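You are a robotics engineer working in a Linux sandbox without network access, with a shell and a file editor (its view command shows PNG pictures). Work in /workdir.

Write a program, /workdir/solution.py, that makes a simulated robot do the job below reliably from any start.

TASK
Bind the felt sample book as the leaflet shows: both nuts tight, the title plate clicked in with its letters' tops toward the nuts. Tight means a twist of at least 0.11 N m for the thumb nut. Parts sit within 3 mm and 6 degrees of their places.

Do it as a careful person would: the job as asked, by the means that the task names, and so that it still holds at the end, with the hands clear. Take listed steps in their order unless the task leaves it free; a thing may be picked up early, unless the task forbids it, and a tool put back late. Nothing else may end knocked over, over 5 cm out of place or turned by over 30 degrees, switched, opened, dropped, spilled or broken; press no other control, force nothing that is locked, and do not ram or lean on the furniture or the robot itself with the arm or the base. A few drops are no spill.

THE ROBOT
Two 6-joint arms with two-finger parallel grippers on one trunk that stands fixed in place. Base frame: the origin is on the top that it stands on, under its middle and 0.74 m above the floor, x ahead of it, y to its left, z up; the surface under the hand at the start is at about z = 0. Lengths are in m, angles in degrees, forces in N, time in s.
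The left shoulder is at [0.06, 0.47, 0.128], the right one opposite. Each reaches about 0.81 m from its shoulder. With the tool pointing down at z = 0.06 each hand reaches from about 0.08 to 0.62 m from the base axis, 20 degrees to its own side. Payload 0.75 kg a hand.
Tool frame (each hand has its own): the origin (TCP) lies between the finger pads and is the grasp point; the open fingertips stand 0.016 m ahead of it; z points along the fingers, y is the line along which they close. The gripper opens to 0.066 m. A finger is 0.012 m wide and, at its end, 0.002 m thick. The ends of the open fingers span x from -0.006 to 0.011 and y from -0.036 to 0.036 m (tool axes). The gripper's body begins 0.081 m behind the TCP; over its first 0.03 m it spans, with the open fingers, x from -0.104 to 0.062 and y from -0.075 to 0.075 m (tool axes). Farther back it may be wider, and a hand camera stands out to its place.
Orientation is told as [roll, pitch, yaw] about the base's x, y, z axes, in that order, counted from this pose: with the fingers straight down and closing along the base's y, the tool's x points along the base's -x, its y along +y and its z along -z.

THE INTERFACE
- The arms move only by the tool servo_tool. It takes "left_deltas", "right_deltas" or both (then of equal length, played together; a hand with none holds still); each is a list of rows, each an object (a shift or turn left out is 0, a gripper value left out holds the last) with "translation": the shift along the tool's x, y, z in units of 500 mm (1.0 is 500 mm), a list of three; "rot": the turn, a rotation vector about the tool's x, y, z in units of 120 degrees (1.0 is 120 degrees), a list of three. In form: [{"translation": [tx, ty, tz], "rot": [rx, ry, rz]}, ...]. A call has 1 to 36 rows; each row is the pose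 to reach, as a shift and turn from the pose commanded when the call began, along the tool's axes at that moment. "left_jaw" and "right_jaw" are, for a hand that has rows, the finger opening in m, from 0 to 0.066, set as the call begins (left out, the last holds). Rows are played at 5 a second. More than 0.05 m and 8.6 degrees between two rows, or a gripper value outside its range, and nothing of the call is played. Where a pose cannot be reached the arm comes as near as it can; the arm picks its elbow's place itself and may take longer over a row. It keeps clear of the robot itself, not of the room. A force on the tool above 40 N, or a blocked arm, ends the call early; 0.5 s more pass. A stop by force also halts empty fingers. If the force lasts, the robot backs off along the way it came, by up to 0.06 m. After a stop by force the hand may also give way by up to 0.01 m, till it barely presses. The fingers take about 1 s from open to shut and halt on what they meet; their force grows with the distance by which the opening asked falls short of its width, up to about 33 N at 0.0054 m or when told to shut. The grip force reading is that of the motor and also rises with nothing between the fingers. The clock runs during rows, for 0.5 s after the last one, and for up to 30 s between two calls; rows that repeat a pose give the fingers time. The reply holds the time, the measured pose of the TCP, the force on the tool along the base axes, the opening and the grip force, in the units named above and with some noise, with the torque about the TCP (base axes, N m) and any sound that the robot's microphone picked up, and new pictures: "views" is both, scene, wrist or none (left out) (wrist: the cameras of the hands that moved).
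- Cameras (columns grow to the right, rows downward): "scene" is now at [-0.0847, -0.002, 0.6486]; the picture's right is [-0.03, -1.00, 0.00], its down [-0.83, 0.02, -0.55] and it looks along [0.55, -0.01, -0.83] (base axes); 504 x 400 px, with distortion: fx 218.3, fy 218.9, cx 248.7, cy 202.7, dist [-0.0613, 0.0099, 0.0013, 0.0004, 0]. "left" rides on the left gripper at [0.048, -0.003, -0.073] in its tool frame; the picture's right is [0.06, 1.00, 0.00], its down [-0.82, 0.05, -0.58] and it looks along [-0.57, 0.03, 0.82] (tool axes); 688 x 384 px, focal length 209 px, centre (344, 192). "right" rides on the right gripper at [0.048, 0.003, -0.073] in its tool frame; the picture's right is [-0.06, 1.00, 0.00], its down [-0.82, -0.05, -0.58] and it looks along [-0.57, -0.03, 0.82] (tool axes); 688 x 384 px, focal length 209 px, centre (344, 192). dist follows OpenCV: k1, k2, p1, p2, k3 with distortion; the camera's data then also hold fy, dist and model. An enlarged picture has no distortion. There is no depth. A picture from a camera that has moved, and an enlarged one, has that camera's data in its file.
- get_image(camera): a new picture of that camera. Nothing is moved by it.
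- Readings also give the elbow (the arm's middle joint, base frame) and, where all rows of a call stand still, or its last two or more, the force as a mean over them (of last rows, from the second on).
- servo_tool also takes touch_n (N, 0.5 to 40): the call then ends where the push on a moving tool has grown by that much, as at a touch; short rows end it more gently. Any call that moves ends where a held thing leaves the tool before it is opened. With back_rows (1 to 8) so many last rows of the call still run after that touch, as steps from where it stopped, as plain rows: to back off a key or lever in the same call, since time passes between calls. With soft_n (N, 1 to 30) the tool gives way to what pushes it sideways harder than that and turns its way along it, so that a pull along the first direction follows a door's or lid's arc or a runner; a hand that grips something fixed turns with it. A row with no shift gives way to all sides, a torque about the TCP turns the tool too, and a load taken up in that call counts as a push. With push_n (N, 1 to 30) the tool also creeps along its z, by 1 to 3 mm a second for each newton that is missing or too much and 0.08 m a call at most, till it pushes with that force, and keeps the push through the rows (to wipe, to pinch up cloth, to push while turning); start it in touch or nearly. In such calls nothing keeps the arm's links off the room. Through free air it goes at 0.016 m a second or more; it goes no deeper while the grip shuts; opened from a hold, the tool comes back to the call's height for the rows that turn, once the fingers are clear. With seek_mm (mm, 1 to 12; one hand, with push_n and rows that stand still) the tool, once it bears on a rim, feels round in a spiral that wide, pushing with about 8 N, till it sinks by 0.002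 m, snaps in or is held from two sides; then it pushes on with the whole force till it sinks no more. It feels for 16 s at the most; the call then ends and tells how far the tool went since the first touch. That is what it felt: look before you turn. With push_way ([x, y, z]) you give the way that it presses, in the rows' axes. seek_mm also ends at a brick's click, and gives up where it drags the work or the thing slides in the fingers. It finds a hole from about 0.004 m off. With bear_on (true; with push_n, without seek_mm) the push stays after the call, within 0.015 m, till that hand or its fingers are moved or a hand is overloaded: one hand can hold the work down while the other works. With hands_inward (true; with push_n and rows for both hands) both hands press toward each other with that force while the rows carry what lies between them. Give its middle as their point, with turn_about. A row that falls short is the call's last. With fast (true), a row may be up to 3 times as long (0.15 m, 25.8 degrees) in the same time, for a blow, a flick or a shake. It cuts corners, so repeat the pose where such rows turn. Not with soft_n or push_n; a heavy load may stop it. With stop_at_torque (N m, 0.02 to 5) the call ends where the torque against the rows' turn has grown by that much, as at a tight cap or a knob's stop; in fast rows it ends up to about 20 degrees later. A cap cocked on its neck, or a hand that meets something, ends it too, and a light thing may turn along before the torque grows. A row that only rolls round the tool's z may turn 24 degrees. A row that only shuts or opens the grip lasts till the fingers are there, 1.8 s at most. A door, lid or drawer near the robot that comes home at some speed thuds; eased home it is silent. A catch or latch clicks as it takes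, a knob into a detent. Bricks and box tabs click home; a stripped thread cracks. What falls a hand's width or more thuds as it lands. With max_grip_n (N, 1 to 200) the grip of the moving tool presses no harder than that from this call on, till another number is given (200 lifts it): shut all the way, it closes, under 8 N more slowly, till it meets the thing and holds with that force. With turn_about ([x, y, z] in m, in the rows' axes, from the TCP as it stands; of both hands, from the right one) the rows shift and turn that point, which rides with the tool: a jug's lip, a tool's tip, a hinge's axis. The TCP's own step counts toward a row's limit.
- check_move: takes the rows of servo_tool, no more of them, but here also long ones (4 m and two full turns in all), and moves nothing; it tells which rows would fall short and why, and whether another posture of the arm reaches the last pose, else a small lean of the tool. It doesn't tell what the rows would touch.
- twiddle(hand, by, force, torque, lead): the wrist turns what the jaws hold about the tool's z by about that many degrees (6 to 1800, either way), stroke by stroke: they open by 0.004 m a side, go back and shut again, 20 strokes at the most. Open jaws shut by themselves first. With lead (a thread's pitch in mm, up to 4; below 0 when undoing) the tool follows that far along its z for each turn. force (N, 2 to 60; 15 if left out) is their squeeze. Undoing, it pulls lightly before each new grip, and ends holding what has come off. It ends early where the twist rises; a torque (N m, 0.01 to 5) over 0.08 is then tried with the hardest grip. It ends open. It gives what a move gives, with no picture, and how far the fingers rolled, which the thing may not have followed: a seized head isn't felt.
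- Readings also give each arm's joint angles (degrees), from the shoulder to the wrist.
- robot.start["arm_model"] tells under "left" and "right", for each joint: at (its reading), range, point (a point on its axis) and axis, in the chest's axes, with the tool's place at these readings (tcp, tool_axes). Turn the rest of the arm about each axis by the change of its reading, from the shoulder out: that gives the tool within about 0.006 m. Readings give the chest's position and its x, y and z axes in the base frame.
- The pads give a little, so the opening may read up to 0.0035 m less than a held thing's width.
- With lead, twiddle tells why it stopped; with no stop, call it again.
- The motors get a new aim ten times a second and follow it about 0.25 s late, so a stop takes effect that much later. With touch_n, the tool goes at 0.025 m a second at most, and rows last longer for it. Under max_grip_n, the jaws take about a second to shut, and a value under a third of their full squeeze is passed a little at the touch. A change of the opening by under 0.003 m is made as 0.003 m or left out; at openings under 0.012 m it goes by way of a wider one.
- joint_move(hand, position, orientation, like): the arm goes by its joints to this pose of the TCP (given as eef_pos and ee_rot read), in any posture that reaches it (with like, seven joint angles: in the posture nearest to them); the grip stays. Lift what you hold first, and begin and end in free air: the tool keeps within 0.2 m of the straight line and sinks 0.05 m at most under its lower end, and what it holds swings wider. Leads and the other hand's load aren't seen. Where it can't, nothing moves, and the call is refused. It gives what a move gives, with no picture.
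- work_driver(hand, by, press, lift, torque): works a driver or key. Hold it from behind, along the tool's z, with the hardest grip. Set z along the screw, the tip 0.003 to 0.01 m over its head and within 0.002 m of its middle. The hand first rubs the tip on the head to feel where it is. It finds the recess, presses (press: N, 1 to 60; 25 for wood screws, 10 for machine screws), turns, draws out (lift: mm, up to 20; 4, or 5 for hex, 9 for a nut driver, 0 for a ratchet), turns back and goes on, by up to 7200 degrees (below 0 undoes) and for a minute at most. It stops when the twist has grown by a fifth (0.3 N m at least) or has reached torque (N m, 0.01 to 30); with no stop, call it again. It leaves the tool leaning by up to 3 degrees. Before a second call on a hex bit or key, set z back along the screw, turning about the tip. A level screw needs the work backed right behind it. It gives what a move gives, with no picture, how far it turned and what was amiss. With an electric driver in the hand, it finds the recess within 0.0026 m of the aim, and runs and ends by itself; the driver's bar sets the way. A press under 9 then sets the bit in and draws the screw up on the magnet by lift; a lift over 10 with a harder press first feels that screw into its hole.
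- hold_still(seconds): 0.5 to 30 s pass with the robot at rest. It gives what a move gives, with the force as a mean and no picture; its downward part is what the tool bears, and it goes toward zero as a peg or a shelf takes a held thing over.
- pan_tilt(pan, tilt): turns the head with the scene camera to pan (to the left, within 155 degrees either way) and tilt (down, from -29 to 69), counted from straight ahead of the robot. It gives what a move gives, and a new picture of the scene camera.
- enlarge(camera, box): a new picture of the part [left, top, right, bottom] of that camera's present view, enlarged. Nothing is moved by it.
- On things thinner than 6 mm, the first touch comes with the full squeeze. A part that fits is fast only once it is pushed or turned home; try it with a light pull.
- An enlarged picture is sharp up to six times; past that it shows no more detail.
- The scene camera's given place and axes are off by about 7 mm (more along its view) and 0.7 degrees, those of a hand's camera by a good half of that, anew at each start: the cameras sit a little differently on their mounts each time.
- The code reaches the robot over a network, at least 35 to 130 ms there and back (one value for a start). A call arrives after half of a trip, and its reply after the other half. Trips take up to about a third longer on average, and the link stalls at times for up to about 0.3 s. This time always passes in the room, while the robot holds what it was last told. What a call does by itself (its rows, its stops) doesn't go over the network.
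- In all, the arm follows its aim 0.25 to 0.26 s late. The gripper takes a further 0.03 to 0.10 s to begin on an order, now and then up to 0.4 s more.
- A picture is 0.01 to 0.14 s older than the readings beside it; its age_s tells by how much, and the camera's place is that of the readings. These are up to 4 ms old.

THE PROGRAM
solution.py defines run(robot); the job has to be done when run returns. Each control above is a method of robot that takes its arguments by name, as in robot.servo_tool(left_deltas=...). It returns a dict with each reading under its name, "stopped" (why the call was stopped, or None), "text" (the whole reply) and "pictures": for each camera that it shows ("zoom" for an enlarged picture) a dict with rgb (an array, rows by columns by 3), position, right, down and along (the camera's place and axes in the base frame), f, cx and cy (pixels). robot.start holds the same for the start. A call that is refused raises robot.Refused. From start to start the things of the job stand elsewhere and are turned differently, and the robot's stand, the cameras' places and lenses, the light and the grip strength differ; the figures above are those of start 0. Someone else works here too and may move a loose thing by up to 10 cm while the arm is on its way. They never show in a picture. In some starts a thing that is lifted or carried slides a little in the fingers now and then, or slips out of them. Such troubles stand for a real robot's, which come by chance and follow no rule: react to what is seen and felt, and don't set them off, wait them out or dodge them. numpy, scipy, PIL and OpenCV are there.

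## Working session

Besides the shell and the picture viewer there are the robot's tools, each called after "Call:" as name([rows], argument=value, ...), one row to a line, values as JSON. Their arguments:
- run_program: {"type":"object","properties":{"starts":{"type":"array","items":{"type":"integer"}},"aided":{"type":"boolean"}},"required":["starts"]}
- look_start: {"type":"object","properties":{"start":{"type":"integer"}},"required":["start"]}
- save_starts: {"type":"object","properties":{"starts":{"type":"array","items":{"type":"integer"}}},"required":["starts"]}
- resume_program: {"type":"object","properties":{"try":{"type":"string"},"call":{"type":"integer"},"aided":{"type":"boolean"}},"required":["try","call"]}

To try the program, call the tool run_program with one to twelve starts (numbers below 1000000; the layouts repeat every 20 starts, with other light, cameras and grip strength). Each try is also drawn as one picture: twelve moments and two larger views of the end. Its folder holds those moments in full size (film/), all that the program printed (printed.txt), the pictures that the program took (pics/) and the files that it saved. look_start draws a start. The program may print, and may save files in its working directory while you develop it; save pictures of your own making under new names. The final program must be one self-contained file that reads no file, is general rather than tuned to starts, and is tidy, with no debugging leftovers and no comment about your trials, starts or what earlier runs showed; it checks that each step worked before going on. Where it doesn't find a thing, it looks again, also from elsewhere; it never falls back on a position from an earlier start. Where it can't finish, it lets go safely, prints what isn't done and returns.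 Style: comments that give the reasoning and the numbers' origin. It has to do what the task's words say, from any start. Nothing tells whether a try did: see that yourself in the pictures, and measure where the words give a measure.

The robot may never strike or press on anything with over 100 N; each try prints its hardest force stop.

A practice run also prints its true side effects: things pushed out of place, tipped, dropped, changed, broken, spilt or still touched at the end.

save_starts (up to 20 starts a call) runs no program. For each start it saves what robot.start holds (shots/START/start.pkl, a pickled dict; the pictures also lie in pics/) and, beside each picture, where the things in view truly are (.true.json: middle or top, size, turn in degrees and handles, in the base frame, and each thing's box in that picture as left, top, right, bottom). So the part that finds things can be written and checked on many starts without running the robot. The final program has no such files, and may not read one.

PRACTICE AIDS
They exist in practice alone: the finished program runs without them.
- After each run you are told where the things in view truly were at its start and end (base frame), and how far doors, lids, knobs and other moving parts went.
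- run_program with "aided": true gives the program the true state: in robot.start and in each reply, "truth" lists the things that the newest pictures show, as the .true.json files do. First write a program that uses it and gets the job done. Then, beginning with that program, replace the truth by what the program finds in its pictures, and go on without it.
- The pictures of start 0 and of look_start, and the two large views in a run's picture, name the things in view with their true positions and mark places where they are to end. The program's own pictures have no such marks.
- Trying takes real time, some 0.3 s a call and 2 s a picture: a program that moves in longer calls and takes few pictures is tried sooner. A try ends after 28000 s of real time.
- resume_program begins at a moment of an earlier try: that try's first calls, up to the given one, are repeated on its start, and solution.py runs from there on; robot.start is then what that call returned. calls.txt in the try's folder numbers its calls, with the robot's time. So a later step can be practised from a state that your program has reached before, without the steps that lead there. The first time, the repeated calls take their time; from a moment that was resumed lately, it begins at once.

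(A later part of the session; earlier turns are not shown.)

```bash
cd /workdir; sed -n 1,380p src/d_job.py
```

```text
# ---------------------------------------------------------------- the job

WIDE_OPEN = 0.066
CRUISE = 0.075  # the posts' tips stand 0.054 m high
PAD = np.array([3.8, 0, 0]) * MM  # the middle of a finger's end lies a little off the wrist's axis
IN_GRIP = spread_of([2.5, 0.7, 1.2], [1.5, 3.5, 1])  # tool axes: flat pads leave sliding and pivoting
END_RADIUS = 6.5 * MM  # from the middle of a finger's end to its corners, with some room
SPINS = [turn(UP * angle * DEG) for angle in sorted(range(-180, 180, 20), key=abs)]
PITCH, LEAD_IN = 0.9 * MM, 4.5 * MM  # as seen; a nut sinks this far onto a post before it bites
STROKE = 135 * DEG  # either way; after three quarters of a turn the pads centre the nut the other way too
TIGHT = 0.17  # N m beyond the wrist's friction: the 0.11 asked, and three times the reading's noise
SURE = 40  # edges met less edges missed, in a close picture; a part that is there scores 50 to 200
TIPS_BOX = [258, 108, 430, 204]  # the part of a hand camera's picture that holds the finger ends


def find_board(view):
    """Slide and turn the pattern of the coloured parts over the table until the hues agree."""
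    pixel = 4 * MM
    table = from_above(np.array([0.35, 0, 0.024]), pixel, 400)
    pixels = view.project(table.on_level(all_pixels(table), 0.024))
    hues = tones(sample(view.smooth(1), pixels))[..., 1:]
    hues = (hues - np.median(hues[view.holds(pixels)], axis=0)) * view.holds(pixels)[..., None]
    model = from_above(np.array([0, 0, 0.024]), pixel, 220)
    pattern = np.nan_to_num(tones(render(model, Kit(np.eye(4)).things(), all_pixels(model))[0]))[..., 1:]
    pattern = (pattern - pattern.mean((0, 1))).astype(np.float32)
    found = []
    for yaw in np.arange(-90, 90, 1.5):
        turned = cv2.warpAffine(pattern, cv2.getRotationMatrix2D(tuple(model.centre), yaw, 1), tuple(model.size))
        _, score, _, corner = cv2.minMaxLoc(cv2.matchTemplate(hues.astype(np.float32), turned, cv2.TM_CCORR))
        found.append((score / np.sum(pattern ** 2), yaw, corner))
    score, yaw, corner = max(found)
    return level_pose(table.on_level(corner + model.centre, 0.024) * [1, 1, 0], yaw * DEG), score


def pointing(across, lean):
    """Tool axes for fingers that close along `across`, leaning so that the camera's side goes down."""
    return np.column_stack([np.cross(across, -UP), across, -UP]) @ turn([0, -lean, 0])


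def raised(T, height):
    return pose(T[:3, :3], T[:3, 3] + height * UP)


def gape(part):
    return min(WIDE_OPEN, part.width + 0.014)


class Binder:
    def __init__(self, robot):
        self.robot = robot
        self.arms = [Arm(robot, "left"), Arm(robot, "right")]
        self.kit = self.working = None

    def park(self, arm, **options):
        """Over the bare table beside the trunk, out of the other arm's way and the head's view."""
        rest = pose(pointing(np.array([arm.sign, 0.0, 0]), 0), (0.14, arm.sign * 0.28, 0.15))
        now = arm.tool()
        arm.move(raised(now, max(0, CRUISE - now[2, 3])), rest, pace=35 * MM, **options)
        self.working = None

    def find_fingers(self, arm):
        """The camera sits differently at each start: find the finger ends in its view, against the bare table."""
        behind = Thing("table", [box((-300, 300), (-300, 300), (100, 110), TABLE, edges=False)], np.eye(4))
        for before, y in ((0.07, 0.26), (0.09, 0.22), (0.11, 0.18)):
            spot = (self.kit.board.corners()[8:16, 0].min() - before, arm.sign * y, 0.08)
            arm.move(pose(pointing(np.array([arm.sign, 0.0, 0]), 0), spot), jaw=0.038)
            view = View(self.robot.enlarge(camera=arm.side, box=TIPS_BOX)["pictures"]["zoom"], arm.eye)
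            fingers = Thing("fingers", finger_solids(arm.opening), np.eye(4), spread_of(3, 0.25))
            ends = outline(view, fingers, 12)[0]
            fingers.T = pose(at=dark_shift(view, ends[ends[:, 2] > -0.012], 0.02))
            edges, _ = fit(view, [fingers, behind], [fingers], [(4, 4), (2, 4), (1, 4), (1, 3)])
            print("fingers", edges.met.mean(), (inverse(fingers.T) @ arm.eye)[:3, 3] / MM)
            if edges.met.mean() > 0.75:
                arm.eye = inverse(fingers.T) @ arm.eye
                return
        raise Setback(f"the {arm.side} camera does not show its fingers")

    def surroundings(self, arm):
        return self.kit.things() + [Thing("fingers", finger_solids(arm.opening), arm.tool(), rides=CAMERA)]

    def look(self, arm, around=None):
        """Take a picture with a hand's camera and correct the arm and the things by it.

        The view's `found` lists the things whose edges are where they are now believed to be.
        """
        picture = arm.picture(around)
        slopes, before = arm.camera_doubt()
        view, things, held = View(picture, arm.camera()), self.surroundings(arm), arm.held
        if held:
            held.T, held.spread = arm.tool() @ arm.grip, turned_spread(IN_GRIP, arm.tool()[:3, :3])
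        free = [t for t in things if t.spread is not None and view.holds(view.project(t.corners())).any()]
        marks = [self.kit.board] + [t for t in free if t is not held]
        # The landmarks lie about 0.15 m from the camera.
        blur = view.f * np.sqrt(np.linalg.eigvalsh(before[:3, :3] / 0.15 ** 2 + before[3:, 3:])[-1])
        if coarse_levels(blur):
            fit(view, things, [], coarse_levels(blur), before, marks)
        for thing in free:
            if coarse_levels(view.blur(thing)):
                fit(view, things, [thing], coarse_levels(view.blur(thing)))
        edges, after = fit(view, things, free, [(1, 4), (1, 2)], before, marks)
        arm.learn(slopes, before, view.T, after[:6, :6])
        if held:
            arm.grip = inverse(arm.tool()) @ arm.camera() @ inverse(view.T) @ held.T
        self.note(arm, view, things, edges, blur)
        view.things, view.found = things, []
        for k, thing in enumerate(free, 1):
            met = edges.met[edges.index == things.index(thing)]
            if met.sum() >= max(12, (0.35 if thing is held else 0.55) * len(met)):  # a held page shades its edges
                view.found.append(thing)
                thing.spread = at_least(after[6 * k:6 * k + 6, 6 * k:6 * k + 6], RESTING)
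        return view

    def is_clear(self, tool, part=None, shut=False):
        """Whether a hand at this pose is clear of everything but the part it is after."""
        openings = (0, 0) if shut else (part.width, gape(part)) if part else (0, WIDE_OPEN)
        hand = Thing("hand", hand_solids(*openings), tool)
        others = [thing for thing in self.kit.things() if part is None or part not in (thing, thing.rides)]
        return all(clearance(hand, thing) > 0 for thing in others)

    def can_be(self, arm, tool, part=None):
        return arm.reaches(tool) and self.is_clear(tool, part)

    def hover(self, spot, height, back=0.0, swing=0.0):
        """Bring the nearer hand's camera to face a spot from above, or slantwise from `back` before it."""
        arm = min(self.arms, key=lambda arm: np.linalg.norm(spot - arm.points[0]))
        across = turn(UP * swing) @ unit(np.cross(UP, spot - arm.points[0]))
        for lean in range(0, 50, 10):
            rot = pointing(across, lean * DEG)
            tool = pose(rot, spot - height * rot[:, 2] - back * np.cross(across, UP))
            if self.can_be(arm, tool):
                self.travel(arm, tool, jaw=WIDE_OPEN)
                return arm
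        return None

    def travel(self, arm, goal, **options):
        """Up, across above the posts, and down to the goal, with the other arm parked."""
        if self.working not in (None, arm):
            self.park(self.working)
        self.working = arm
        if "jaw" in options and arm.tool()[2, 3] < CRUISE - 0.015:  # fingers must not move beside a post
            arm.move(raised(arm.tool(), CRUISE - arm.tool()[2, 3]))
        now = arm.tool()
        arm.move(*[raised(T, CRUISE - T[2, 3]) for T in (now, goal) if T[2, 3] < CRUISE], goal, **options)

    def find(self, part):
        """Look for a lost part: where it was last known, then over the whole board, nearest first."""
        spots = apply(self.kit.board.T, [(x * MM, y * MM, RAIL_TOP) for x in (-110, 0, 110) for y in range(-300, 301, 100)])
        near = np.r_[part.last[:2], RAIL_TOP]
        for spot in [near, *sorted(spots, key=lambda spot: np.linalg.norm(spot - near))]:
            arm = self.hover(spot, 0.12)
            if arm:
                for place, _, score in likely_places(self.look(arm), self.surroundings(arm), part, spot, self.kit.within):
                    print("  candidate", place / MM, score)
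                    if self.recognise(part, place):
                        return
        raise Setback(f"the {part.name} is nowhere to be seen")

    def recognise(self, part, place):
        """Look closely at a likely place, and from the side too, until one way of lying is left."""
        ways, around = [], place + 2 * (part.shape() - part.middle)
        for back, swing in ((0, 0), (0.13, 0), (0.13, 50), (0.13, -50)):
            arm = self.hover(place, 0.06, back, swing * DEG)
            if arm is None:
                continue
            view, others = self.look(arm, around), self.surroundings(arm)
            ways = weigh(view, others, part, ways)
            if not ways or ways[0][0] < SURE:
                places = likely_places(view, others, part, place, self.kit.within)
                if not places:
                    return False
                ways = ways_to_lie(view, others, part, *places[0][:2])
                if part.seat is not None and np.linalg.norm((self.kit.back.T[:3, 3] - place)[:2]) < 0.08:
                    ways.append((10, self.kit.back.T @ part.seat, part.play))
                ways = weigh(view, others, part, ways)
            print("  ways", [(int(w), int(np.arccos(T[2, 2]) / DEG)) for w, T, _ in ways[:8]], ways[0][1][:3, 3] / MM)
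            if ways[0][0] >= SURE and all(T[:3, 2] @ ways[0][1][:3, 2] > np.cos(15 * DEG) for _, T, _ in ways):
                break
        if ways and ways[0][0] >= SURE:
            _, part.T, part.spread = ways[0]
        return part.T is not None

    def prepare(self):
        board, score = find_board(View(self.robot.start["pictures"]["scene"],
                                       camera_pose(self.robot.start["pictures"]["scene"])))
        print("board", board[:3, 3], turn_vector(board[:3, :3]) / DEG, score)
        self.kit = Kit(board)
        for arm in self.arms:
            self.park(arm)
            arm.resync()
        for arm in self.arms:
            self.find_fingers(arm)
            for y, z in ((200, 170), (110, 110)):
                arm.move(board @ pose(pointing(np.array([arm.sign, 0.0, 0]), 0), np.array([-30, arm.sign * y, z]) * MM))
                self.look(arm)
            self.park(arm)
        for nut in self.kit.nuts:  # they are sought now, so that no finger comes down on one
            with suppress(Setback):
                self.find(nut)

    # ------------------------------------------------------------ taking and leaving

    def by_nearness(self, T):
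        return sorted(self.arms, key=lambda arm: np.linalg.norm(T[:3, 3] - arm.points[0]))

    def flat_grips(self, part):
        """Arms and tool poses (the part's axes) that close on a flat part's long edges, handiest first.

        The wrist leans toward its own shoulder, which lengthens the reach. A part on rails
        is gripped past its underside, one on a bare surface with the finger ends down on that.
        """
        for bite in (part.bite, min(part.bite, -0.2 * MM)):
            for along in (0, 14, -14):
                for lean in (12, 20, 28, 36, -12) if bite == part.bite else (0, 12, 24, 36, -12):
                    for arm in self.by_nearness(part.T):
                        for side in (arm.sign, -arm.sign):
                            rot = pointing(np.array([side, 0.0, 0]), lean * DEG)
                            depth = bite - END_RADIUS * abs(np.sin(lean * DEG))
                            yield arm, pose(rot, part.middle + [0, along * MM, -depth] - rot @ PAD)

    def rough_grips(self, part):
        """Grips that only serve to move a flat part that leans or is hemmed in.

        The hand may slope less than the part does. Its lower finger comes down beside the
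        lower edge as far as there is room, and follows the ground from there as it closes.
        """
        slope = np.arctan2(part.T[2, 0], part.T[2, 2])
        for share, along, lean in product((0.5, 0.15, 1), (0, 20, -20, 45, -45), (0, 15, 30)):
            skew = turn([0, slope * (1 - share), 0])
            edge = np.array([-np.sign(slope) * part.width / 2, 0, 0])
            at = part.middle + [0, along * MM, 0] + skew[:, 2] * (edge @ skew[:, 2] + END_RADIUS * np.sin(lean * DEG))
            for arm, side in product(self.by_nearness(part.T), (1, -1)):
                rot = skew @ pointing(np.array([side * arm.sign, 0.0, 0]), lean * DEG)
                if arm.reaches(part.T @ pose(rot, at)):
                    for height in np.arange(0.5, 1.6 + 7 * abs(np.sin(slope)), 1) * MM:
                        yield arm, pose(rot, at - rot @ PAD + height * part.T[2, :3])

    def nut_grips(self, nut, leans):
        """Arms and tool poses (the nut's axes) that close on its head, square to its axis."""
        middle, axis = apply(nut.T, nut.middle), nut.T[:3, 2]
        for lean in leans:
            for arm in self.by_nearness(nut.T):
                if abs(axis[2]) > np.cos(10 * DEG):
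                    acrosses = [spin @ unit(np.cross(UP, middle - arm.points[0])) for spin in SPINS]
                else:
                    acrosses = [side * unit(np.cross(UP, axis)) for side in (1, -1)]
                for across in acrosses:
                    rot = pointing(across, lean * DEG)
                    yield arm, inverse(nut.T) @ pose(rot, middle + rot @ (3.5 * MM * UP - PAD))

    def choose(self, part, grips, goals):
        """The first grip that suits both where the part lies and one of its goals, with that goal."""
        for arm, grip in grips:
            if self.can_be(arm, part.T @ grip, part):
                for goal in goals(arm, grip):
                    if self.can_be(arm, goal @ grip, part):
                        return arm, grip, goal
        return None

    def pick(self, arm, part, grip, rough=False):
        self.travel(arm, raised(part.T @ grip, 0.015 + np.ptp(part.corners()[:, 2])), jaw=gape(part))
        part.spread = at_least(part.spread, spread_of([1, 1, 0.15], [0.1, 0.1, 1]))
        if part not in self.look(arm).found:
            raise Setback("it is not where it was")
        self.close_on(arm, part, grip, rough)

    def close_on(self, arm, part, grip, rough=False):
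        tool = part.T @ grip
        arm.move(raised(tool, 0.008), pace=8 * MM)
        arm.settle(tool, np.eye(4), leeway_of([1.2, 1.2, 0.7], [1.5, 1, 1]), touching=rough)
        if rough or part in self.kit.pages and not self.is_clear(raised(tool, -2 * MM), part):
            # A thin edge is only caught with the finger ends on the ground. Fingers that slope
            # have to sink by up to 7 mm as they close, and the arm gives about 1 mm a newton.
            arm.nudge(raised(tool, -2 * MM), np.eye(4), leeway_of([1.2, 1.2, 0.7], 1.5), touching=True)
            arm.press(1 + 8 * abs(tool[2, 1]), rows=2)
        arm.hold(1, jaw=0)
        print("  shut", arm.opening, inverse(part.T) @ arm.tool()[:, 3] / MM)
        narrowest = 0.5 * MM if rough else part.width - 4 * MM  # the pads give by up to 3.5 mm
        if not narrowest < arm.opening < part.width + 1.5 * MM:
            part.misses += 1
            raise Setback("the fingers missed it")
        arm.held, arm.grip, arm.taken_from = part, inverse(arm.tool()) @ part.T, arm.tool()
        arm.grip[1, 3] -= apply(arm.grip, part.middle)[1]  # the fingers centre it
        part.rides, part.misses = CAMERA, 0

    def take(self, part, goal):
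        """Pick up a flat part in a grip that suits a goal (back cover's axes), or move it to a better place."""
        plan = part.misses < 2 and self.choose(part, self.flat_grips(part), lambda arm, grip: [self.kit.back.T @ goal])
        if not plan:
            moved = part.misses % 2 == 0 and self.lay_out(part) or self.rake(part)
            raise Setback("it lay badly and has been moved" if moved else "no grip reaches it")
        arm, grip, _ = plan
        self.pick(arm, part, grip)
        return arm

    def lay_out(self, part):
        """Take a part as it comes and let it down on free rails, as level as the hand's lean allows."""
        slope = np.arctan2(part.T[2, 0], part.T[2, 2])
        free = [other.home for other in self.kit.pages if other is part or other.rides is self.kit.back]
        free.sort(key=lambda home: np.linalg.norm(gap(home, part.T)[:3]))
        goals = []
        for left, height, home, heading in product((0, 0.4, 0.7), (2, 9, 16), free, (0, np.pi)):
            rot = turn(UP * heading) @ turn([0, -left * slope, 0])
            lowest = ((part.shape() - part.middle) @ rot[2]).min()
            goals.append(home @ pose(rot, (height * MM - lowest) * UP - rot @ part.middle))
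        plan = self.choose(part, self.rough_grips(part),
                           lambda arm, grip: [goal for goal in goals if abs((goal @ grip)[2, 1]) < np.sin(40 * DEG)])
        if plan:
            arm, grip, goal = plan
            print("  lay out", slope / DEG, arm.side, (part.T @ grip)[2, :3], (goal @ grip)[2, :3], goal[:3, 3] / MM)
            self.pick(arm, part, grip, rough=True)
            self.put_down(arm, goal @ grip)
        return bool(plan)

    def rake(self, part):
        """Push a part by a long edge to where it lies level, with room for the fingers."""
        middle, ground = apply(part.T, part.middle), part.corners()[:, 2].min()
        across = unit(np.cross(part.T[:3, 1], UP))
        level = pose(np.column_stack([across, np.cross(UP, across), UP]), [*middle[:2], ground + 1 * MM])
        for distance, side in product((0.02, 0.03, 0.045), (1, -1)):
            moved = Thing(part.name, part.solids, level @ pose(at=[side * distance, 0, 0] - part.middle))
            edge = apply(part.T, part.middle - [side * part.width / 2, 0, 0])
            if (all(clearance(moved, thing) > 0 for thing in self.kit.things() if thing is not part)
                    and self.is_clear(moved.T @ pose(pointing(np.array([1.0, 0, 0]), 0), part.middle), part)
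                    and self.shove(part, edge, side * across, side * across * distance, bear=1.5)):
                part.misses = 0
                return True
        return False

    def shove(self, part, point, facing, way, bear=0):
        """Push a point of a part along a way, with shut fingers that have their flat back toward `facing`."""
        for tilt, lean, arm, side in product((0, 14, -14, 28, -28), (0, 15), self.by_nearness(part.T), (1, -1)):
            rot = turn(np.cross(UP, facing) * tilt * DEG) @ pointing(side * facing, lean * DEG)
            tool = pose(rot, point - 0.003 * unit(way) - rot @ PAD + END_RADIUS * np.sin(lean * DEG) * UP)
            end = pose(at=way + 0.003 * unit(way)) @ tool
            if arm.reaches(tool) and arm.reaches(end) and self.is_clear(raised(tool, 1.5 * MM), part, shut=True):
                self.travel(arm, raised(tool, 0.02), jaw=0)
                self.look(arm)
                arm.move(raised(tool, 0.006), pace=8 * MM)
                arm.settle(tool, np.eye(4), leeway_of([0.8, 0.8, 1], 3), tries=8, touching=True)
                arm.move(end, pace=3 * MM, touching=True, bear=bear)
                print("  shoved", part.name, tilt, lean, point / MM, way / MM, gap(arm.tool(), end)[:3] / MM, arm.reply[f"{arm.side}_force"])
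                arm.move(raised(pose(at=-0.002 * unit(way)) @ arm.tool(), 0.02), pace=8 * MM, touching=True)
                return True
        return False

    def book_shows(self, arm, spread):
        """Whether a picture finds the back cover, or what is bound to it, within this spread."""
        back = self.kit.back
        self.kit.disturb()
        back.spread = spread
        return any(back in (thing, thing.rides) for thing in self.look(arm, back.corners()).found)

    def nest_book(self):
        """A mishap can drag the book onto the 3 mm high corners of its nest: lift it back in."""
        back = self.kit.back
        nest = back.home @ pose(at=-back.middle)
        for _ in range(6):
            arm, back.T = self.hover(back.home[:3, 3], 0.09), nest
            if self.book_shows(arm, IN_NEST):
                return
            shows = [self.book_shows(arm, spread_of([doubt, doubt, 1], [1, 2, 0.7 * doubt])) for doubt in (7, 2)]
            back.T = level_pose([*back.T[:2, 3], BOARD_TOP], np.arctan2(back.T[1, 0], back.T[0, 0]))
            print("  nest", shows, (back.corners() - apply(nest, back.shape()))[:8:2].ravel() / MM)
            if not shows[-1]:
                back.T = nest
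            self.kit.disturb()
            plan = self.choose(back, self.flat_grips(back), lambda arm, grip: [nest])
            if plan is None or np.abs(back.corners() - apply(nest, back.shape())).max() < 2 * MM:
                return
            arm, grip, _ = plan
            self.travel(arm, raised(back.T @ grip, 0.045), jaw=WIDE_OPEN)
            self.close_on(arm, back, grip)
            arm.move(raised(arm.tool(), 0.009), raised(nest, 0.009) @ inverse(arm.grip), pace=4 * MM)
            aligned = leeway_of([0.35, 0.35, 1], [0.6, 1.5, 0.25])
            arm.settle(raised(nest, 0.006), arm.grip, aligned, tries=20)
            arm.nudge(raised(nest, -0.001), arm.grip, aligned, touching=True)
            self.release(arm)
```

```bash
cd /workdir; sed -n 381,731p src/d_job.py
```

```text
    def release(self, arm, rise=0.04):
        """Open by 3.5 mm a side, which clears the neighbours, and draw straight up."""
        part, arm.held = arm.held, None
        part.T, part.rides = arm.tool() @ arm.grip, None
        arm.hold(2, jaw=part.width + 0.007)
        arm.move(raised(arm.tool(), rise), pace=12 * MM)

    def put_down(self, arm, tool):
        self.travel(arm, raised(tool, 0.01))
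        arm.move(raised(tool, 0.004), pace=4 * MM)
        arm.settle(raised(tool, 0.001), np.eye(4), leeway_of([3, 3, 1], 2), touching=True)
        self.release(arm)

    def look_at_held(self, arm):
        """Find the held part and the book in one picture, so that the camera's own error drops out."""
        part = arm.held
        part.T = arm.tool() @ arm.grip
        self.kit.disturb()
        was = self.kit.back.T, arm.grip
        found = part in self.look(arm, (part if part in self.kit.pages else self.kit.cover).corners()).found
        print("   back moved", gap(self.kit.back.T, was[0]) / leeway_of(1, 1), "grip", gap(arm.grip, was[1]) / leeway_of(1, 1))
        if not found:
            raise Setback("it is not in the fingers as it should be")

    def offset(self, arm, place):
        """How far the held part is from a place in the back cover's axes."""
        return gap(arm.tool() @ arm.grip, self.kit.back.T @ place)

    def engage(self, arm, entry, beside, aligned, sink=-0.005, under=-0.002):
        """Lower the held part to `sink` above an entry (back cover's axes); it has to be seen `under` that height.

        It first waits `beside` the entry, where it does not hide it from the camera.
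        """
        def over(height, aside=0):
            return self.kit.back.T @ pose(at=height * UP + aside) @ entry

        def show(what):
            print("  ", what, self.offset(arm, entry) / leeway_of(1, 1), arm.reply[f"{arm.side}_force"])

        self.travel(arm, over(0.015, beside) @ inverse(arm.grip))
        for _ in range(6):
            arm.move(over(0.007, beside) @ inverse(arm.grip), pace=8 * MM)
            self.look_at_held(arm)
            show("beside")
            arm.move(over(0.004) @ inverse(arm.grip), pace=8 * MM)
            arm.settle(over(0.0025), arm.grip, aligned, tries=25)
            show("aligned")
            for _ in range(3):  # a step down lands within about 1.5 mm
                arm.nudge(over(sink), arm.grip, aligned * [0.9, 0.9, 1.7, 2.5, 2, 0.9], touching=True)
                show("engaged")
                if self.offset(arm, entry)[2] < sink + 0.0025:
                    break
            if self.offset(arm, entry)[2] < under:
                self.look_at_held(arm)
                show("seen")
                if self.offset(arm, entry)[2] < under:
                    return
            arm.move(raised(arm.tool(), 0.008), touching=True)
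        raise Setback("it does not go on")

    def check_seat(self, part):
        """The part has to show in its seat, and the cover not 2 mm above it, where the posts widen."""
        self.kit.bind(part)
        if part is self.kit.cover:
            part.spread = at_least(part.spread, spread_of([0.1, 0.1, 3], [2, 2, 0.1]))
        view = self.look(self.working, self.kit.back.corners())
        share, off = presence(view, view.things, part), gap(part.T, self.kit.back.T @ part.seat)
        print("  lies", part in view.found, f"{share:.2f}", off / leeway_of(1, 1))
        if share < 0.6 or part is self.kit.cover and off[2] > 0.7 * MM:
            part.rides = None
            raise Setback("it does not lie in its seat")

    # ------------------------------------------------------------ the pages

    def add_page(self, page):
        if self.kit.hangs(page) and not page.misses:  # a grip on it would tip the book
            page.misses = 1
            self.shove(page, apply(page.T, [0.003, 0, page.rise]), self.kit.back.T[:3, 0], -0.008 * UP)
            raise Setback("it hung on the posts")
        if self.kit.seated(page):  # it may have fallen into place
            with suppress(Setback):
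                return self.check_seat(page)
        tips = pose(at=POST_TOP * UP)
        arm = self.take(page, raised(tips, 0.002))
        self.engage(arm, tips, np.array([-0.014, 0, 0]), leeway_of([0.45, 0.45, 1.2], [0.8, 1.5, 0.35]))
        self.slide_down(arm, page, tips)
        self.release(arm)
        self.check_seat(page)

    def slide_down(self, arm, page, tips):
        """The posts widen 10 mm below their tips, and a page that is off centre catches there.

        It is let go 2.5 mm above its seat, where the fingers are clear of the felt under it.
        """
        def below(depth):
            return self.kit.back.T @ pose(at=aside - depth * UP) @ tips

        def sinks(depth, enough):
            for _ in range(2):
                if -self.offset(arm, tips)[2] < enough:
                    arm.nudge(below(depth), arm.grip, straight, touching=True)
                    show("ledge" if enough == past else "down")
            return -self.offset(arm, tips)[2] >= past

        def show(what):
            print("  ", what, self.offset(arm, tips) / leeway_of(1, 1), arm.reply[f"{arm.side}_force"])

        seat = POST_TOP - page.seat[2, 3]
        past, straight = min(0.012, seat - 0.0007), leeway_of([0.4, 0.4, 2], [2, 3, 0.3])
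        for k in range(10):
            # The pictures may be half a millimetre off, so the later tries spiral out that far.
            aside = turn(UP * k * 137.5 * DEG)[0] * 0.25 * MM * np.sqrt(k)
            arm.settle(below(0.006), arm.grip, leeway_of([0.6, 0.6, 2.5], [1.2, 2, 0.45]), tries=8, touching=True)
            show("centred")
            if sinks(min(0.015, seat + 0.001), past):
                if -self.offset(arm, tips)[2] < seat - 0.007:
                    arm.move(below(seat - 0.0025) @ inverse(arm.grip), pace=4 * MM, touching=True)
                if sinks(seat - 0.0025, seat - 0.005):
                    return
            arm.nudge(below(0.006), arm.grip, straight, touching=True)
            self.look_at_held(arm)
        raise Setback("it catches on the posts")

    # ------------------------------------------------------------ the nuts

    def spun(self, arm, tool):
        """The same tool pose at every heading, first with the wrist toward its shoulder."""
        handy = unit(np.cross(UP, tool[:3, 3] - arm.points[0]))
        facing = turn(UP * (np.arctan2(*handy[1::-1]) - np.arctan2(*tool[1::-1, 1])))
        return [spin @ facing for spin in SPINS]

    def turn_up(self, nut):
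        """Turn a tipped nut upward as far as the hand may lean, and set it down in the open.

        That is 75 degrees at best: an upturned nut then falls on its side, and from there upright.
        """
        leans, plans = (0, 20, -20, 40, -35), []
        for arm, grip in self.nut_grips(nut, leans):
            if self.can_be(arm, nut.T @ grip, nut):
                for lean in leans:
                    rot = pointing(np.array([1.0, 0, 0]), lean * DEG) @ grip[:3, :3].T
                    plans.append((round(np.arccos(np.clip(rot[2, 2], -1, 1)) / (10 * DEG)), len(plans), arm, grip, rot))
        for *_, arm, grip, rot in sorted(plans):
            spot = apply(self.kit.board.T, [-0.02, arm.sign * 0.175, BOARD_TOP - (nut.shape() @ rot[2]).min()])
            for spin in self.spun(arm, pose(rot, spot) @ grip):
                tool = pose(spin @ rot, spot) @ grip
                if self.can_be(arm, tool, nut):
                    self.pick(arm, nut, grip)
                    self.put_down(arm, tool @ inverse(grip) @ inverse(arm.grip))
                    raise Setback("it lay tipped and has been turned")
        raise Setback("no grip reaches it")

    def add_nut(self, nut):
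        if not self.kit.seated(nut):
            self.start_nut(nut)
        self.check_seat(nut)
        self.checkpoint("nut on")
        self.tighten(nut)

    def start_nut(self, nut):
        """Stand a nut on the nearer free post."""
        if nut.T[2, 2] < np.cos(15 * DEG):
            self.turn_up(nut)
        taken = [np.sign(other.seat[1, 3]) for other in self.kit.nuts if other.rides is self.kit.back]
        tip = min((np.array([x * MM, y * MM, POST_TOP]) for x, y, _ in HOLES if np.sign(y) not in taken),
                  key=lambda tip: np.linalg.norm(apply(self.kit.back.T, tip) - nut.T[:3, 3]))

        def goals(arm, grip):
            at = apply(self.kit.back.T, tip)
            return [pose(spin, at) for spin in self.spun(arm, pose(at=at) @ grip)]

        plan = self.choose(nut, self.nut_grips(nut, (0, 15, 28, 40)), goals)
        if plan is None:
            raise Setback("no grip reaches it")
        arm, grip, goal = plan
        entry = inverse(self.kit.back.T) @ goal
        nut.seat = raised(entry, -LEAD_IN)
        self.pick(arm, nut, grip)
        aside = -0.012 * unit(np.cross(UP, (entry @ grip)[:3, 1]))
        self.engage(arm, entry, aside, leeway_of([0.4, 0.4, 1.2], [1, 1, 10]))
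        self.release(arm, rise=0.02)

    def tighten(self, nut):
        """Run a nut down in strokes of the last joint alone, so that the hand stays over the post."""
        def around(aside=0):
            post = apply(self.kit.back.T @ nut.seat, 0.0035 * UP) + aside  # the finger ends go just past the head
            q = arm.solve(pose(pointing(unit(np.cross(UP, post - arm.points[0])), 0), post), arm.easy)
            if q is None:
                raise Setback("no hand can stand upright over it")
            return np.r_[q[:5], STROKE]

        def look():
            self.kit.disturb()
            view = self.look(arm)
            if nut not in view.found and presence(view, view.things, nut) < 0.6:
                raise Setback("it is not on its post")
            nut.seat[2, 3] = (inverse(self.kit.back.T) @ nut.T)[2, 3]

        arm, friction, snug, proofs = self.by_nearness(nut.T)[0], [], False, 0
        self.travel(arm, raised(arm.tool(around()), 0.022), jaw=0.03)
        look()
        for k in range(6):  # an idle stroke shows the wrist's friction, and its axis in the pictures
            arm.roll(-STROKE / 3)
            friction.append(arm.twist())
            if k % 2:
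                self.look(arm)
        print("   friction", np.array(friction), arm.errors[MOUNT] / leeway_of(1, 1))
        arm.roll(2 * STROKE)
        look()
        arm.move(arm.tool(around()), pace=8 * MM)
        for _ in range(45):  # it takes about ten strokes, and at times as many dry ones
            # Rolling shakes the other joints out of their friction, so the command is mended after it.
            # A snug nut could slip off the pads' edge, so it is then taken nearer to their middle.
            goal = around(-0.5 * snug * arm.tool()[:3, :3] @ PAD)
            miss = gap(arm.tool(goal), arm.tool())[:3]
            aim = np.r_[(arm.aim + 0.7 * (goal - arm.q))[:5], STROKE]
            if np.linalg.norm(miss[:2]) > 2 * MM or abs(miss[2]) > 3 * MM:
                arm.play([aim])
                arm.roll(-STROKE)
                print("   dry", miss / MM)
            else:
                arm.play([aim], jaw=0)
                if arm.opening < nut.width - 4 * MM:
                    raise Setback("the fingers missed it")
                twists, step, start, steady = [0.0], 8 * DEG, arm.tool(), True
                arm.aim = aim + arm.bend(4)  # bearing down keeps the light book in its nest
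                while arm.aim[5] > -STROKE and twists[-1] < TIGHT and steady:
                    arm.roll(-step)
                    twists.append(arm.twist() - np.mean(friction))
                    step = (8 if max(twists[-3:]) > 0.07 else 33) * DEG
                    steady = np.all(np.abs(gap(arm.tool(), start)[:3] + 1.5 * MM * UP) < 2.5 * MM)
                snug = twists[-1] >= TIGHT or snug and arm.aim[5] > STROKE - 55 * DEG
                # A hand that binds against the post can feign a rising twist, but not at once in a new grip.
                proofs += twists[-1] >= TIGHT and arm.aim[5] > STROKE - 55 * DEG and arm.opening > nut.width - 4 * MM
                print(f"   stroke nut {(nut.seat[2, 3] - POST_TOP) / MM:.1f} miss", miss / MM, "went", gap(arm.tool(), start)[:3] / MM, arm.opening, np.array(twists[1:]))
                arm.play([np.r_[aim[:5], arm.aim[5]]])
                arm.hold(1, jaw=0.027)
                nut.seat[2, 3] -= PITCH * (STROKE - arm.q[5]) / (2 * np.pi)
                if proofs == 2:
                    arm.move(raised(arm.tool(), 0.03), pace=8 * MM)
                    return look()
            arm.roll(STROKE - arm.aim[5])
            look()
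        raise Setback("it does not get tight")

    # ------------------------------------------------------------ the title plate

    def read_letters(self, plate):
        """Set the plate's x toward its letters' tops, which hold a sixth more ink than their feet (F, T, R)."""
        arm = self.hover(plate.T[:3, 3], 0.05)
        view = arm and self.look(arm, plate.corners())
        if not view or plate not in view.found:
            raise Setback("it is not where it was")
        face = np.array([[(x, y, 5.3) for y in np.arange(-26, 26, 0.25)] for x in np.arange(-8, 8.1, 0.25)]) * MM
        light = sample(view.rgb, view.project(apply(plate.T, face))).mean(-1)
        ink = np.mean(1 - light / light.max(0), axis=1)
        ink = ink[ink >= (ink.max() + ink.min()) / 2]
        print("  ink", ink.mean(), ink[-8:].mean() / ink[:8].mean())
        if ink.mean() < 0.2:  # the letters cover 0.4 of their band
            raise Setback("it lies face down")
        if ink[-8:].mean() < ink[:8].mean():
            plate.T = plate.T @ pose(turn(UP * np.pi))

    def add_plate(self, plate):
        if not (self.kit.seated(plate) and self.snapped()):
            self.read_letters(plate)
            rim = raised(plate.seat, 0.002)
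            arm = self.take(plate, rim)
            # It goes only 1 mm into its frame unpressed, too little to see: the click will tell.
            self.engage(arm, rim, 0.012 * UP, leeway_of([0.45, 0.45, 1.2], [1, 1.5, 0.6]), sink=-0.0015, under=0.0035)
            self.release(arm, rise=0.025)
            self.check_seat(plate)
            self.click_in(arm, plate)
        self.check_seat(plate)

    def snapped(self):
        return any("snap" in arm.heard for arm in self.arms)

    def click_in(self, arm, plate):
        """Press on the plate's middle with the fingers shut, harder and harder until it snaps."""
        rot = plate.T[:3, :3] @ pointing(np.array([arm.sign, 0.0, 0]), 0)
        tool = pose(rot, apply(plate.T, [0, 0, 0.0065]) - rot @ PAD)
        arm.move(raised(tool, 0.02), jaw=0)
        arm.move(raised(tool, 0.004), pace=6 * MM)
        arm.settle(raised(tool, 0.002), np.eye(4), leeway_of([1.2, 1.2, 1], 2))
        arm.nudge(raised(tool, -0.002), np.eye(4), leeway_of([1.2, 1.2, 1], 2), touching=True)
        for force in range(6, 24, 4):
            if not self.snapped():
                arm.press(force)
                print("  press", force, gap(arm.tool(), tool) / leeway_of(1, 1), arm.reply[f"{arm.side}_force"], arm.reply.get("heard"))
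        arm.press(0)
        arm.move(raised(tool, 0.025), pace=8 * MM, touching=True)
        arm.hold(2, jaw=0.045)
        self.kit.disturb()
        if not self.snapped():
            plate.rides = None
            raise Setback("it does not click")

    # ------------------------------------------------------------ the whole

    def withdraw(self):
        """After a setback: lay down what is still held, open, and rise."""
        arm = self.working
        if arm is None:
            return
        arm.hold(2)  # fingers that have lost their load shut meanwhile
        if arm.held and arm.opening > arm.held.width - 4 * MM:
            return self.put_down(arm, arm.taken_from)
        if arm.held:
            arm.held.T, arm.held.rides, arm.held = arm.tool() @ arm.grip, None, None
        arm.hold(2, jaw=min(WIDE_OPEN, arm.opening + 0.009))
        arm.move(raised(arm.tool(), 0.03), pace=8 * MM)

    def persist(self, step, part):
        """After each setback the part is sought anew, as it may have slipped or been moved."""
        for attempt in range(12):
            try:
                if attempt:
                    self.withdraw()
                    if part.rides is not self.kit.back:
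                        part.lose()
                if part.T is None:
                    self.find(part)
                if attempt and np.linalg.norm(gap(part.T, self.kit.back.T)[:3]) < 0.1:
                    self.nest_book()
                return step(part)
            except Setback as setback:
                print(f"{part.name}: {setback}")
        raise Setback(f"the {part.name} could not be put in place")


def run(robot):
    binder, left = Binder(robot), []
    try:
        binder.prepare()
        kit = binder.kit
        left = [(binder.add_page, page) for page in kit.pages] + [(binder.add_nut, nut) for nut in kit.nuts]
        left.append((binder.add_plate, kit.plate))
        while left:
            print("==", left[0][1].name)
            binder.persist(*left[0])
            binder.checkpoint(left[0][1].name)
            left.pop(0)
        print("The book is bound.")
    except Setback as setback:
        print(f"Stopped: {setback}. Not done:", ", ".join(part.name for _, part in left) or "the whole book")
        with suppress(Setback):
            binder.withdraw()
    if binder.working:
        with suppress(Setback):
            binder.park(binder.working)
```

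```bash
cd /workdir; cat tools/tail.py; cat /tmp/x70.py; cat /tmp/sub.py; cat tools/lk.py; cat tools/sabotage.py; cat tools/brief.sh; cat tools/summ2.py; cat tools/mont.py
```

```text
# ---- development only
import pickle as _pickle, time as _time, traceback as _tb
np.set_printoptions(suppress=True, precision=2, linewidth=200)
_LOG, _LOOKS = [], []
def _overlay(view, E, S=1.5, gain=1.6):
    im = cv2.resize(np.clip(view.rgb * gain, 0, 255).astype('u1'), None, fx=S, fy=S, interpolation=cv2.INTER_LINEAR)
    for a, n, o, m, p in zip(E.pixels, E.normal, E.offsets, E.miss, E.peak):
        a = a + n * (o - m)
        pt = lambda q: tuple(np.round(((q + 0.5) * S - 0.5) * 16).astype(int))
        c = (255, 0, 0) if p < 0.7 else (0, 255, 255) if abs(m) < 0.5 else (255, 0, 255)
        cv2.circle(im, pt(a), 14, c, -1, cv2.LINE_AA, 4)
        if p >= 0.7: cv2.line(im, pt(a), pt(a + n * m * 4), c, 1, cv2.LINE_AA, 4)
    return im
def _note(self, arm, view, things, edges, blur):
    n = len(_LOOKS)
    print(f"  look {n} call {len(_LOG)} {arm.side} blur {blur:.1f} met {edges.met.mean():.2f} of {len(edges.met)}",
          *[f"{t.name}:{edges.met[edges.index == i].sum()}/{(edges.index == i).sum()}" for i, t in enumerate(things) if t is arm.held or t is self.kit.back or t in self.kit.nuts])
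    cv2.imwrite(f"look{n:03d}.jpg", _overlay(view, edges)[..., ::-1], [cv2.IMWRITE_JPEG_QUALITY, 88])
    _LOOKS.append(dict(call=len(_LOG), side=arm.side, q=arm.q, T=view.T, f=view.f, errors=arm.errors, eye=arm.eye, tool=arm.tool(), opening=arm.opening,
                       nuts=[t.T for t in self.kit.nuts], things={t.name: t.T for t in things}, held=arm.held and arm.held.name))
Binder.note = _note
class _Logged:
    def __init__(s, robot): s._r = robot; s.start = robot.start; s.Refused = robot.Refused
    def __getattr__(s, name):
        def call(**k):
            r = getattr(s._r, name)(**k)
            _LOG.append((name, k, {a: b for a, b in r.items() if a != "pictures"}))
            if r.get("stopped"): print("  STOPPED", len(_LOG), name, r["stopped"])
            return r
        return call
def _checkpoint(self, name):
    state = dict(self.__dict__); robot = state.pop("robot")
    for a in self.arms: a.robot = None; a.reply = {k: v for k, v in a.reply.items() if k != "pictures"}
    class P(_pickle.Pickler):
        def persistent_id(s, o): return o.__name__ if isinstance(o, type) and o.__name__ in ("Arm", "Kit", "Part", "Nut", "Thing", "Solid", "View") else None
    P(open(f"state{len(_LOG):04d}.pkl", "wb")).dump(state)
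    for a in self.arms: a.robot = robot
    print("CHECKPOINT", len(_LOG), name)
Binder.checkpoint = _checkpoint
def _restore(robot, path):
    class U(_pickle.Unpickler):
        def persistent_load(s, n): return globals()[n]
    b = Binder.__new__(Binder); b.__dict__.update(U(open(path, "rb")).load()); b.robot = robot
    for a in b.arms: a.robot = robot
    _LOG.extend([None] * int(path[-8:-4]))
    return b
_MOVES = []
_follow = Arm.follow
def _logged_follow(self, path, touching=False, **o):
    q0, trim = self.q, self.trim.copy()
    r = _follow(self, path, touching, **o)
    _MOVES.append((self.side, q0, np.array(path), self.q, trim, touching, self.chain(path[-1])[1][2], len(_LOG)))
    return r
Arm.follow = _logged_follow
_run = run
def run(robot):
    t = _time.time()
    try:
        _run(_Logged(robot))
    except Exception:
        print(_tb.format_exc()[-1500:])
    _pickle.dump(dict(log=_LOG, looks=_LOOKS, moves=_MOVES), open("log.pkl", "wb"))
    print("real", round(_time.time() - t), "cpu", round(_time.process_time()))
def _resume(robot, path, first, count=99, last=None, working=None, offset=None):
    b = _restore(robot, '/workdir/runs/' + path); old = b.kit; b.kit = kit = Kit(old.board.T)
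    pairs = list(zip([kit.back, *kit.pages, kit.plate, *kit.nuts], [old.back, *old.pages, old.plate, *old.nuts]))
    for n, o in pairs:
        if hasattr(o, 'home'): n.home = o.home
        n.T, n.spread, n.last, n.seat, n.rides = o.T, o.spread, o.last, o.seat, kit.back if o.rides is old.back else None
    if offset: _LOG.extend([None] * (offset - len(_LOG)))
    for a in b.arms:
        a.read(robot.start)
        if working: a.resync()
    if working: b.working = b.arms[working == 'right']
    left = [(b.add_page, p) for p in kit.pages] + [(b.add_nut, n) for n in kit.nuts] + [(b.add_plate, kit.plate)]
    if last is not None:
        left[first][1].lose(); left[first][1].last = np.array(last) * MM
    for step, part in left[first:first + count]:
        print("==", part.name); b.persist(step, part); b.checkpoint(part.name)
    b.park(b.working)
import builtins as _b
_TRACE = open("trace.txt", "w")
def print(*a, **k):
    _b.print(*a, **k, file=_TRACE, flush=True)
    if not str(a[0]).startswith((" ", "CHECK", "==", "fingers", "board")): _b.print(*a, **k)
def _run(robot):
    _resume(robot, '046_start70/state0468.pkl', 12, 2, last=(355,-123,13), working='right', offset=497)
def sub(f,a,b,n=1):
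    f='/workdir/src/'+{'a':'a_vision','b':'b_kit','c':'c_arm','d':'d_job'}[f]+'.py'
    s=open(f).read(); assert s.count(a)>=1,(f,a); assert n==0 or s.count(a)==n,(f,a,s.count(a)); open(f,'w').write(s.replace(a,b))
def between(f,a,b,new):
    f='/workdir/src/'+{'a':'a_vision','b':'b_kit','c':'c_arm','d':'d_job'}[f]+'.py'
    s=open(f).read(); assert s.count(a)==1,(f,a,s.count(a)); i=s.index(a); j=s.index(b,i+len(a)) if b else len(s); open(f,'w').write(s[:i]+new+s[j:])
import sys,pickle,json,glob,os; sys.path[:0]=['.','tools']
import importlib.util
exec(''.join(open(f).read() for f in sorted(glob.glob('/workdir/src/*.py'))))
exec(open('/workdir/tools/tail.py').read().split('def _note')[0])
from PIL import Image
def picture(f):
    j=json.load(open(f[:-4]+'.json')); j['rgb']=np.array(Image.open(f).convert('RGB')); return j
def runlog(run): return pickle.load(open(f'/workdir/runs/{run}/log.pkl','rb'))
def show(ims,cols,scale=1,out='pics/m.png'):
    while len(ims)%cols: ims.append(np.zeros_like(ims[0]))
    a=np.vstack([np.hstack(ims[i:i+cols]) for i in range(0,len(ims),cols)])
    Image.fromarray(cv2.resize(a,None,fx=scale,fy=scale,interpolation=cv2.INTER_AREA)).save(out)
overlay=_overlay
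def views_of(run):
    L=runlog(run); fs=sorted(f for f in glob.glob(f'/workdir/runs/{run}/pics/*.png') if 'scene' not in f)
    fs=fs[len(fs)-len(L['looks']):]
    out=[]
    for f,l in zip(fs,L['looks']):
        v=View(picture(f),l['T']); assert abs(v.f-l['f'])<1e-6,(f,v.f,l['f'])
        kit=Kit(l['things']['board'])
        for t in kit.things(): t.T=l['things'].get(t.name,t.T)
        out.append((v,kit,Thing('fingers',finger_solids(l['opening']),l['things']['fingers']),l))
    return out
def shape(V,name,build,P,spread=None,levels=((2,4),(1,4),(1,4),(1,3))):
    keys=list(P); n=len(V); spread=spread_of(0.5,0.4) if spread is None else spread
    T0=[l['things'][name] for *_,l in V]
    for scale,reach in levels:
        rows=[];offs=[];ws=[];Es=[];so=build(P); ds=[build({**P,k:P[k]+0.01}) for k in keys]; ths=[]
        for vi,(v,kit,fg,l) in enumerate(V):
            things=kit.things()+[fg]; th=[t for t in things if t.name==name][0]; th.solids=so; ths.append(th); T=th.T
            E=Edges(v,things,[things.index(th)],scale,reach); off,peak=E.peaks(np.zeros(len(E.index)))
            J=E.slopes(T[:3,3]); Jp=np.zeros((len(off),len(keys)))
            for j,s2 in enumerate(ds):
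                for i,tag in enumerate(E.tags):
                    m,a,b=map(int,tag[:3]); c=(s2[m].corners-so[m].corners)/0.01
                    Jp[i,j]=J[i,:3]@T[:3,:3]@(c[a]*(1-tag[3])+c[b]*tag[3])
            A=np.zeros((len(off),6*n)); A[:,6*vi:6*vi+6]=J
            rows.append(np.hstack([A,Jp])); offs.append(off); ws.append(np.clip((peak-0.6)/0.2,0,1)); E.offsets,E.peak,E.miss=off,peak,off; Es.append(E)
        J,off,w0=np.vstack(rows),np.concatenate(offs),np.concatenate(ws); d=np.zeros(J.shape[1])
        pr=block_diag(*[np.linalg.inv(spread)]*n,np.eye(len(keys))*4)
        for it in range(8):
            w=w0/(1+((off-J@d)/scale/1.2)**2)/scale**2; H=J.T@(J*w[:,None])+pr
            d=np.linalg.solve(H,J.T@(w*off)+pr@np.r_[np.concatenate([gap(a,t.T) for a,t in zip(T0,ths)]),np.zeros(len(keys))])
        for i,t in enumerate(ths): t.T=nudged(t.T,d[6*i:6*i+6])
        P={k:P[k]+x for k,x in zip(keys,d[6*n:])}
    print(name,{k:round(float(x),2) for k,x in P.items()},np.sqrt(np.diag(np.linalg.inv(H)))[6*n:],'rms',np.median(np.abs(off)))
    return [overlay(v[0],E,S=1) for v,E in zip(V,Es)]
def state(path):
    class U(pickle.Unpickler):
        def persistent_load(s, n): return globals()[n]
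    b = Binder.__new__(Binder); b.__dict__.update(U(open('/workdir/runs/'+path, "rb")).load()); b.robot = None
    return b
def rebuild(run):
    """(view, kit, fingers, look) for each look, with pictures matched by call number."""
    L=runlog(run); fs=sorted(glob.glob(f'/workdir/runs/{run}/pics/*.png'),key=lambda f:int(os.path.basename(f).split('_')[0]))
    fs=[f for f in fs if 'scene' not in f]; fs=fs[len(fs)-len(L['looks']):]
    def get(i):
        l=L['looks'][i]; v=View(picture(fs[i]),l['T']); assert abs(v.f-l['f'])<1e-6
        kit=Kit(l['things']['board'])
        for t in kit.things(): t.T=l['things'].get(t.name)
        for t,T in zip(kit.nuts,l.get('nuts',[l['things'].get('thumb nut'),None])): t.T=T
        for p in kit.pages+[kit.plate]:
            if p.T is not None and p.name!=l['held'] and np.linalg.norm(gap(p.T,kit.back.T@p.seat)[:3])<0.003: p.rides=kit.back
        kit.disturb()
        return v,kit,Thing('fingers',finger_solids(l['opening']),l['things']['fingers'],rides=CAMERA),l
    return get,L
def replay(G,looks,name,place,hide=lambda kit:None,n=6):
    """Offline recognise over logged looks."""
    get,L=G; ways=[]
    for i in looks:
        v,kit,fg,l=get(i); part=kit.nuts[0] if name=='nut' else [p for p in kit.pages+[kit.plate] if p.name==name][0]
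        part.T=None; hide(kit); others=kit.things()+[fg]
        if not ways:
            for pl,yaw,_ in likely_places(v,others,part,place,kit.within)[:1]: ways=ways_to_lie(v,others,part,pl,yaw)
        t=time.process_time(); k=len(ways); ways=weigh(v,others,part,ways)
        print(' ',i,k,[(int(w),int(np.arccos(T[2,2])/DEG),int(np.arctan2(T[1,0],T[0,0])/DEG)) for w,T,_ in ways[:n]],ways and apply(ways[0][1],part.middle)/MM,f'{time.process_time()-t:.1f}s')
    return ways
import time
_play, _FUSE, _RNG = Arm.play, {}, []
def _dropping_play(self, aims, jaw=None, **o):
    part = self.held
    if not _RNG: _RNG.append(np.random.default_rng(int(abs(np.sum(self.robot.start["left_eef_pos"]) * 1e4 + self.robot.start["pictures"]["scene"]["rgb"].sum())) + _SEED))
    if part is not None:
        fuse = _FUSE.setdefault(id(part), int(_RNG[0].integers(3, 27)))
        if 0 <= fuse < len(aims):
            _FUSE[id(part)] = -1
            if fuse: _play(self, aims[:fuse], jaw, **o)
            _play(self, [self.aim] * 2, min(0.066, self.opening + 0.008))
            _play(self, [self.aim], 0)
            print("  DROPPED", len(_LOG), part.name, (self.tool() @ self.grip)[:3, 3] / MM)
            raise Setback("dropped on purpose")
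        _FUSE[id(part)] = fuse - len(aims) if fuse >= 0 else -1
    _play(self, aims, jaw, **o)
Arm.play = _dropping_play
_SEED = 0
for d in /workdir/runs/$1*; do f=$d/trace.txt; [ -f $f ] || f=$d/printed.txt
grep -v "^  look\|cand\|back moved\|aligned\|engaged\|centred\|ledge" $f | sed 's/ways \[\(([^)]*)\).*\] \[/ways \1 [/' | cut -c1-170; done
import sys,re,glob
for pat in sys.argv[1:]:
  for d in sorted(glob.glob(f'/workdir/runs/{pat}*')):
    t=open(d+('/trace.txt' if __import__('os').path.exists(d+'/trace.txt') else '/printed.txt')).read(); print('##',d.split('/')[-1])
    for part in t.split('\n== ')[1:]:
        name=part.split('\n')[0]; row=[name]; ways=None; n=0
        for l in part.split('\n')[1:]:
            if l.startswith('  ways'): ways=re.findall(r'\((-?\d+), (\d+)\)',l)[:1]+[[round(float(x)) for x in re.findall(r'\] \[(.*)\]',l)[0].split()]] if '(' in l else None; n+=1
            elif l.startswith('  look') or l.startswith('  cand'): continue
            else:
                if ways: row.append(f'seen{n}x{ways[0][0]}@{ways[0][1]}deg{ways[1]}'.replace(' ','')); ways=None; n=0
                if 'DROPPED' in l: row.append('DROP'+l.split()[1]+str([round(float(x)) for x in re.findall(r'\[(.*)\]',l)[0].split()]).replace(' ',''))
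                elif l.startswith('  lay out'): row.append('LAY')
                elif 'STOPPED' in l: row.append('STOP'+l.split()[1])
                elif l and not l.startswith(' ') and not l.startswith('CHECK') and 'purpose' not in l: row.append('!'+l.replace(name+': ','')[:60]+'!')
        c=lambda w:len(re.findall(r'\n +'+w,part))
        print('  ',*row,f"b{c('beside')}l{c('ledge')}"+(f" s{c('stroke')}d{c('dry')}" if 'nut' in name else ''))
import sys
from PIL import Image, ImageDraw
# usage: mont.py out cols scale gain files...
out,cols,scale,gain=sys.argv[1],int(sys.argv[2]),float(sys.argv[3]),float(sys.argv[4])
fs=sys.argv[5:]
ims=[Image.open(f).convert('RGB') for f in fs]
w=max(i.width for i in ims);h=max(i.height for i in ims)
w=int(w*scale);h=int(h*scale)
rows=(len(ims)+cols-1)//cols
W=Image.new('RGB',(w*cols,h*rows))
for k,i in enumerate(ims):
    i=i.resize((int(i.width*scale),int(i.height*scale)),Image.LANCZOS).point(lambda v:min(255,int(v*gain)))
    ImageDraw.Draw(i).text((3,3),fs[k].split('/')[-1],fill=(255,255,0))
    W.paste(i,((k%cols)*w,(k//cols)*h))
W.save(out)
```

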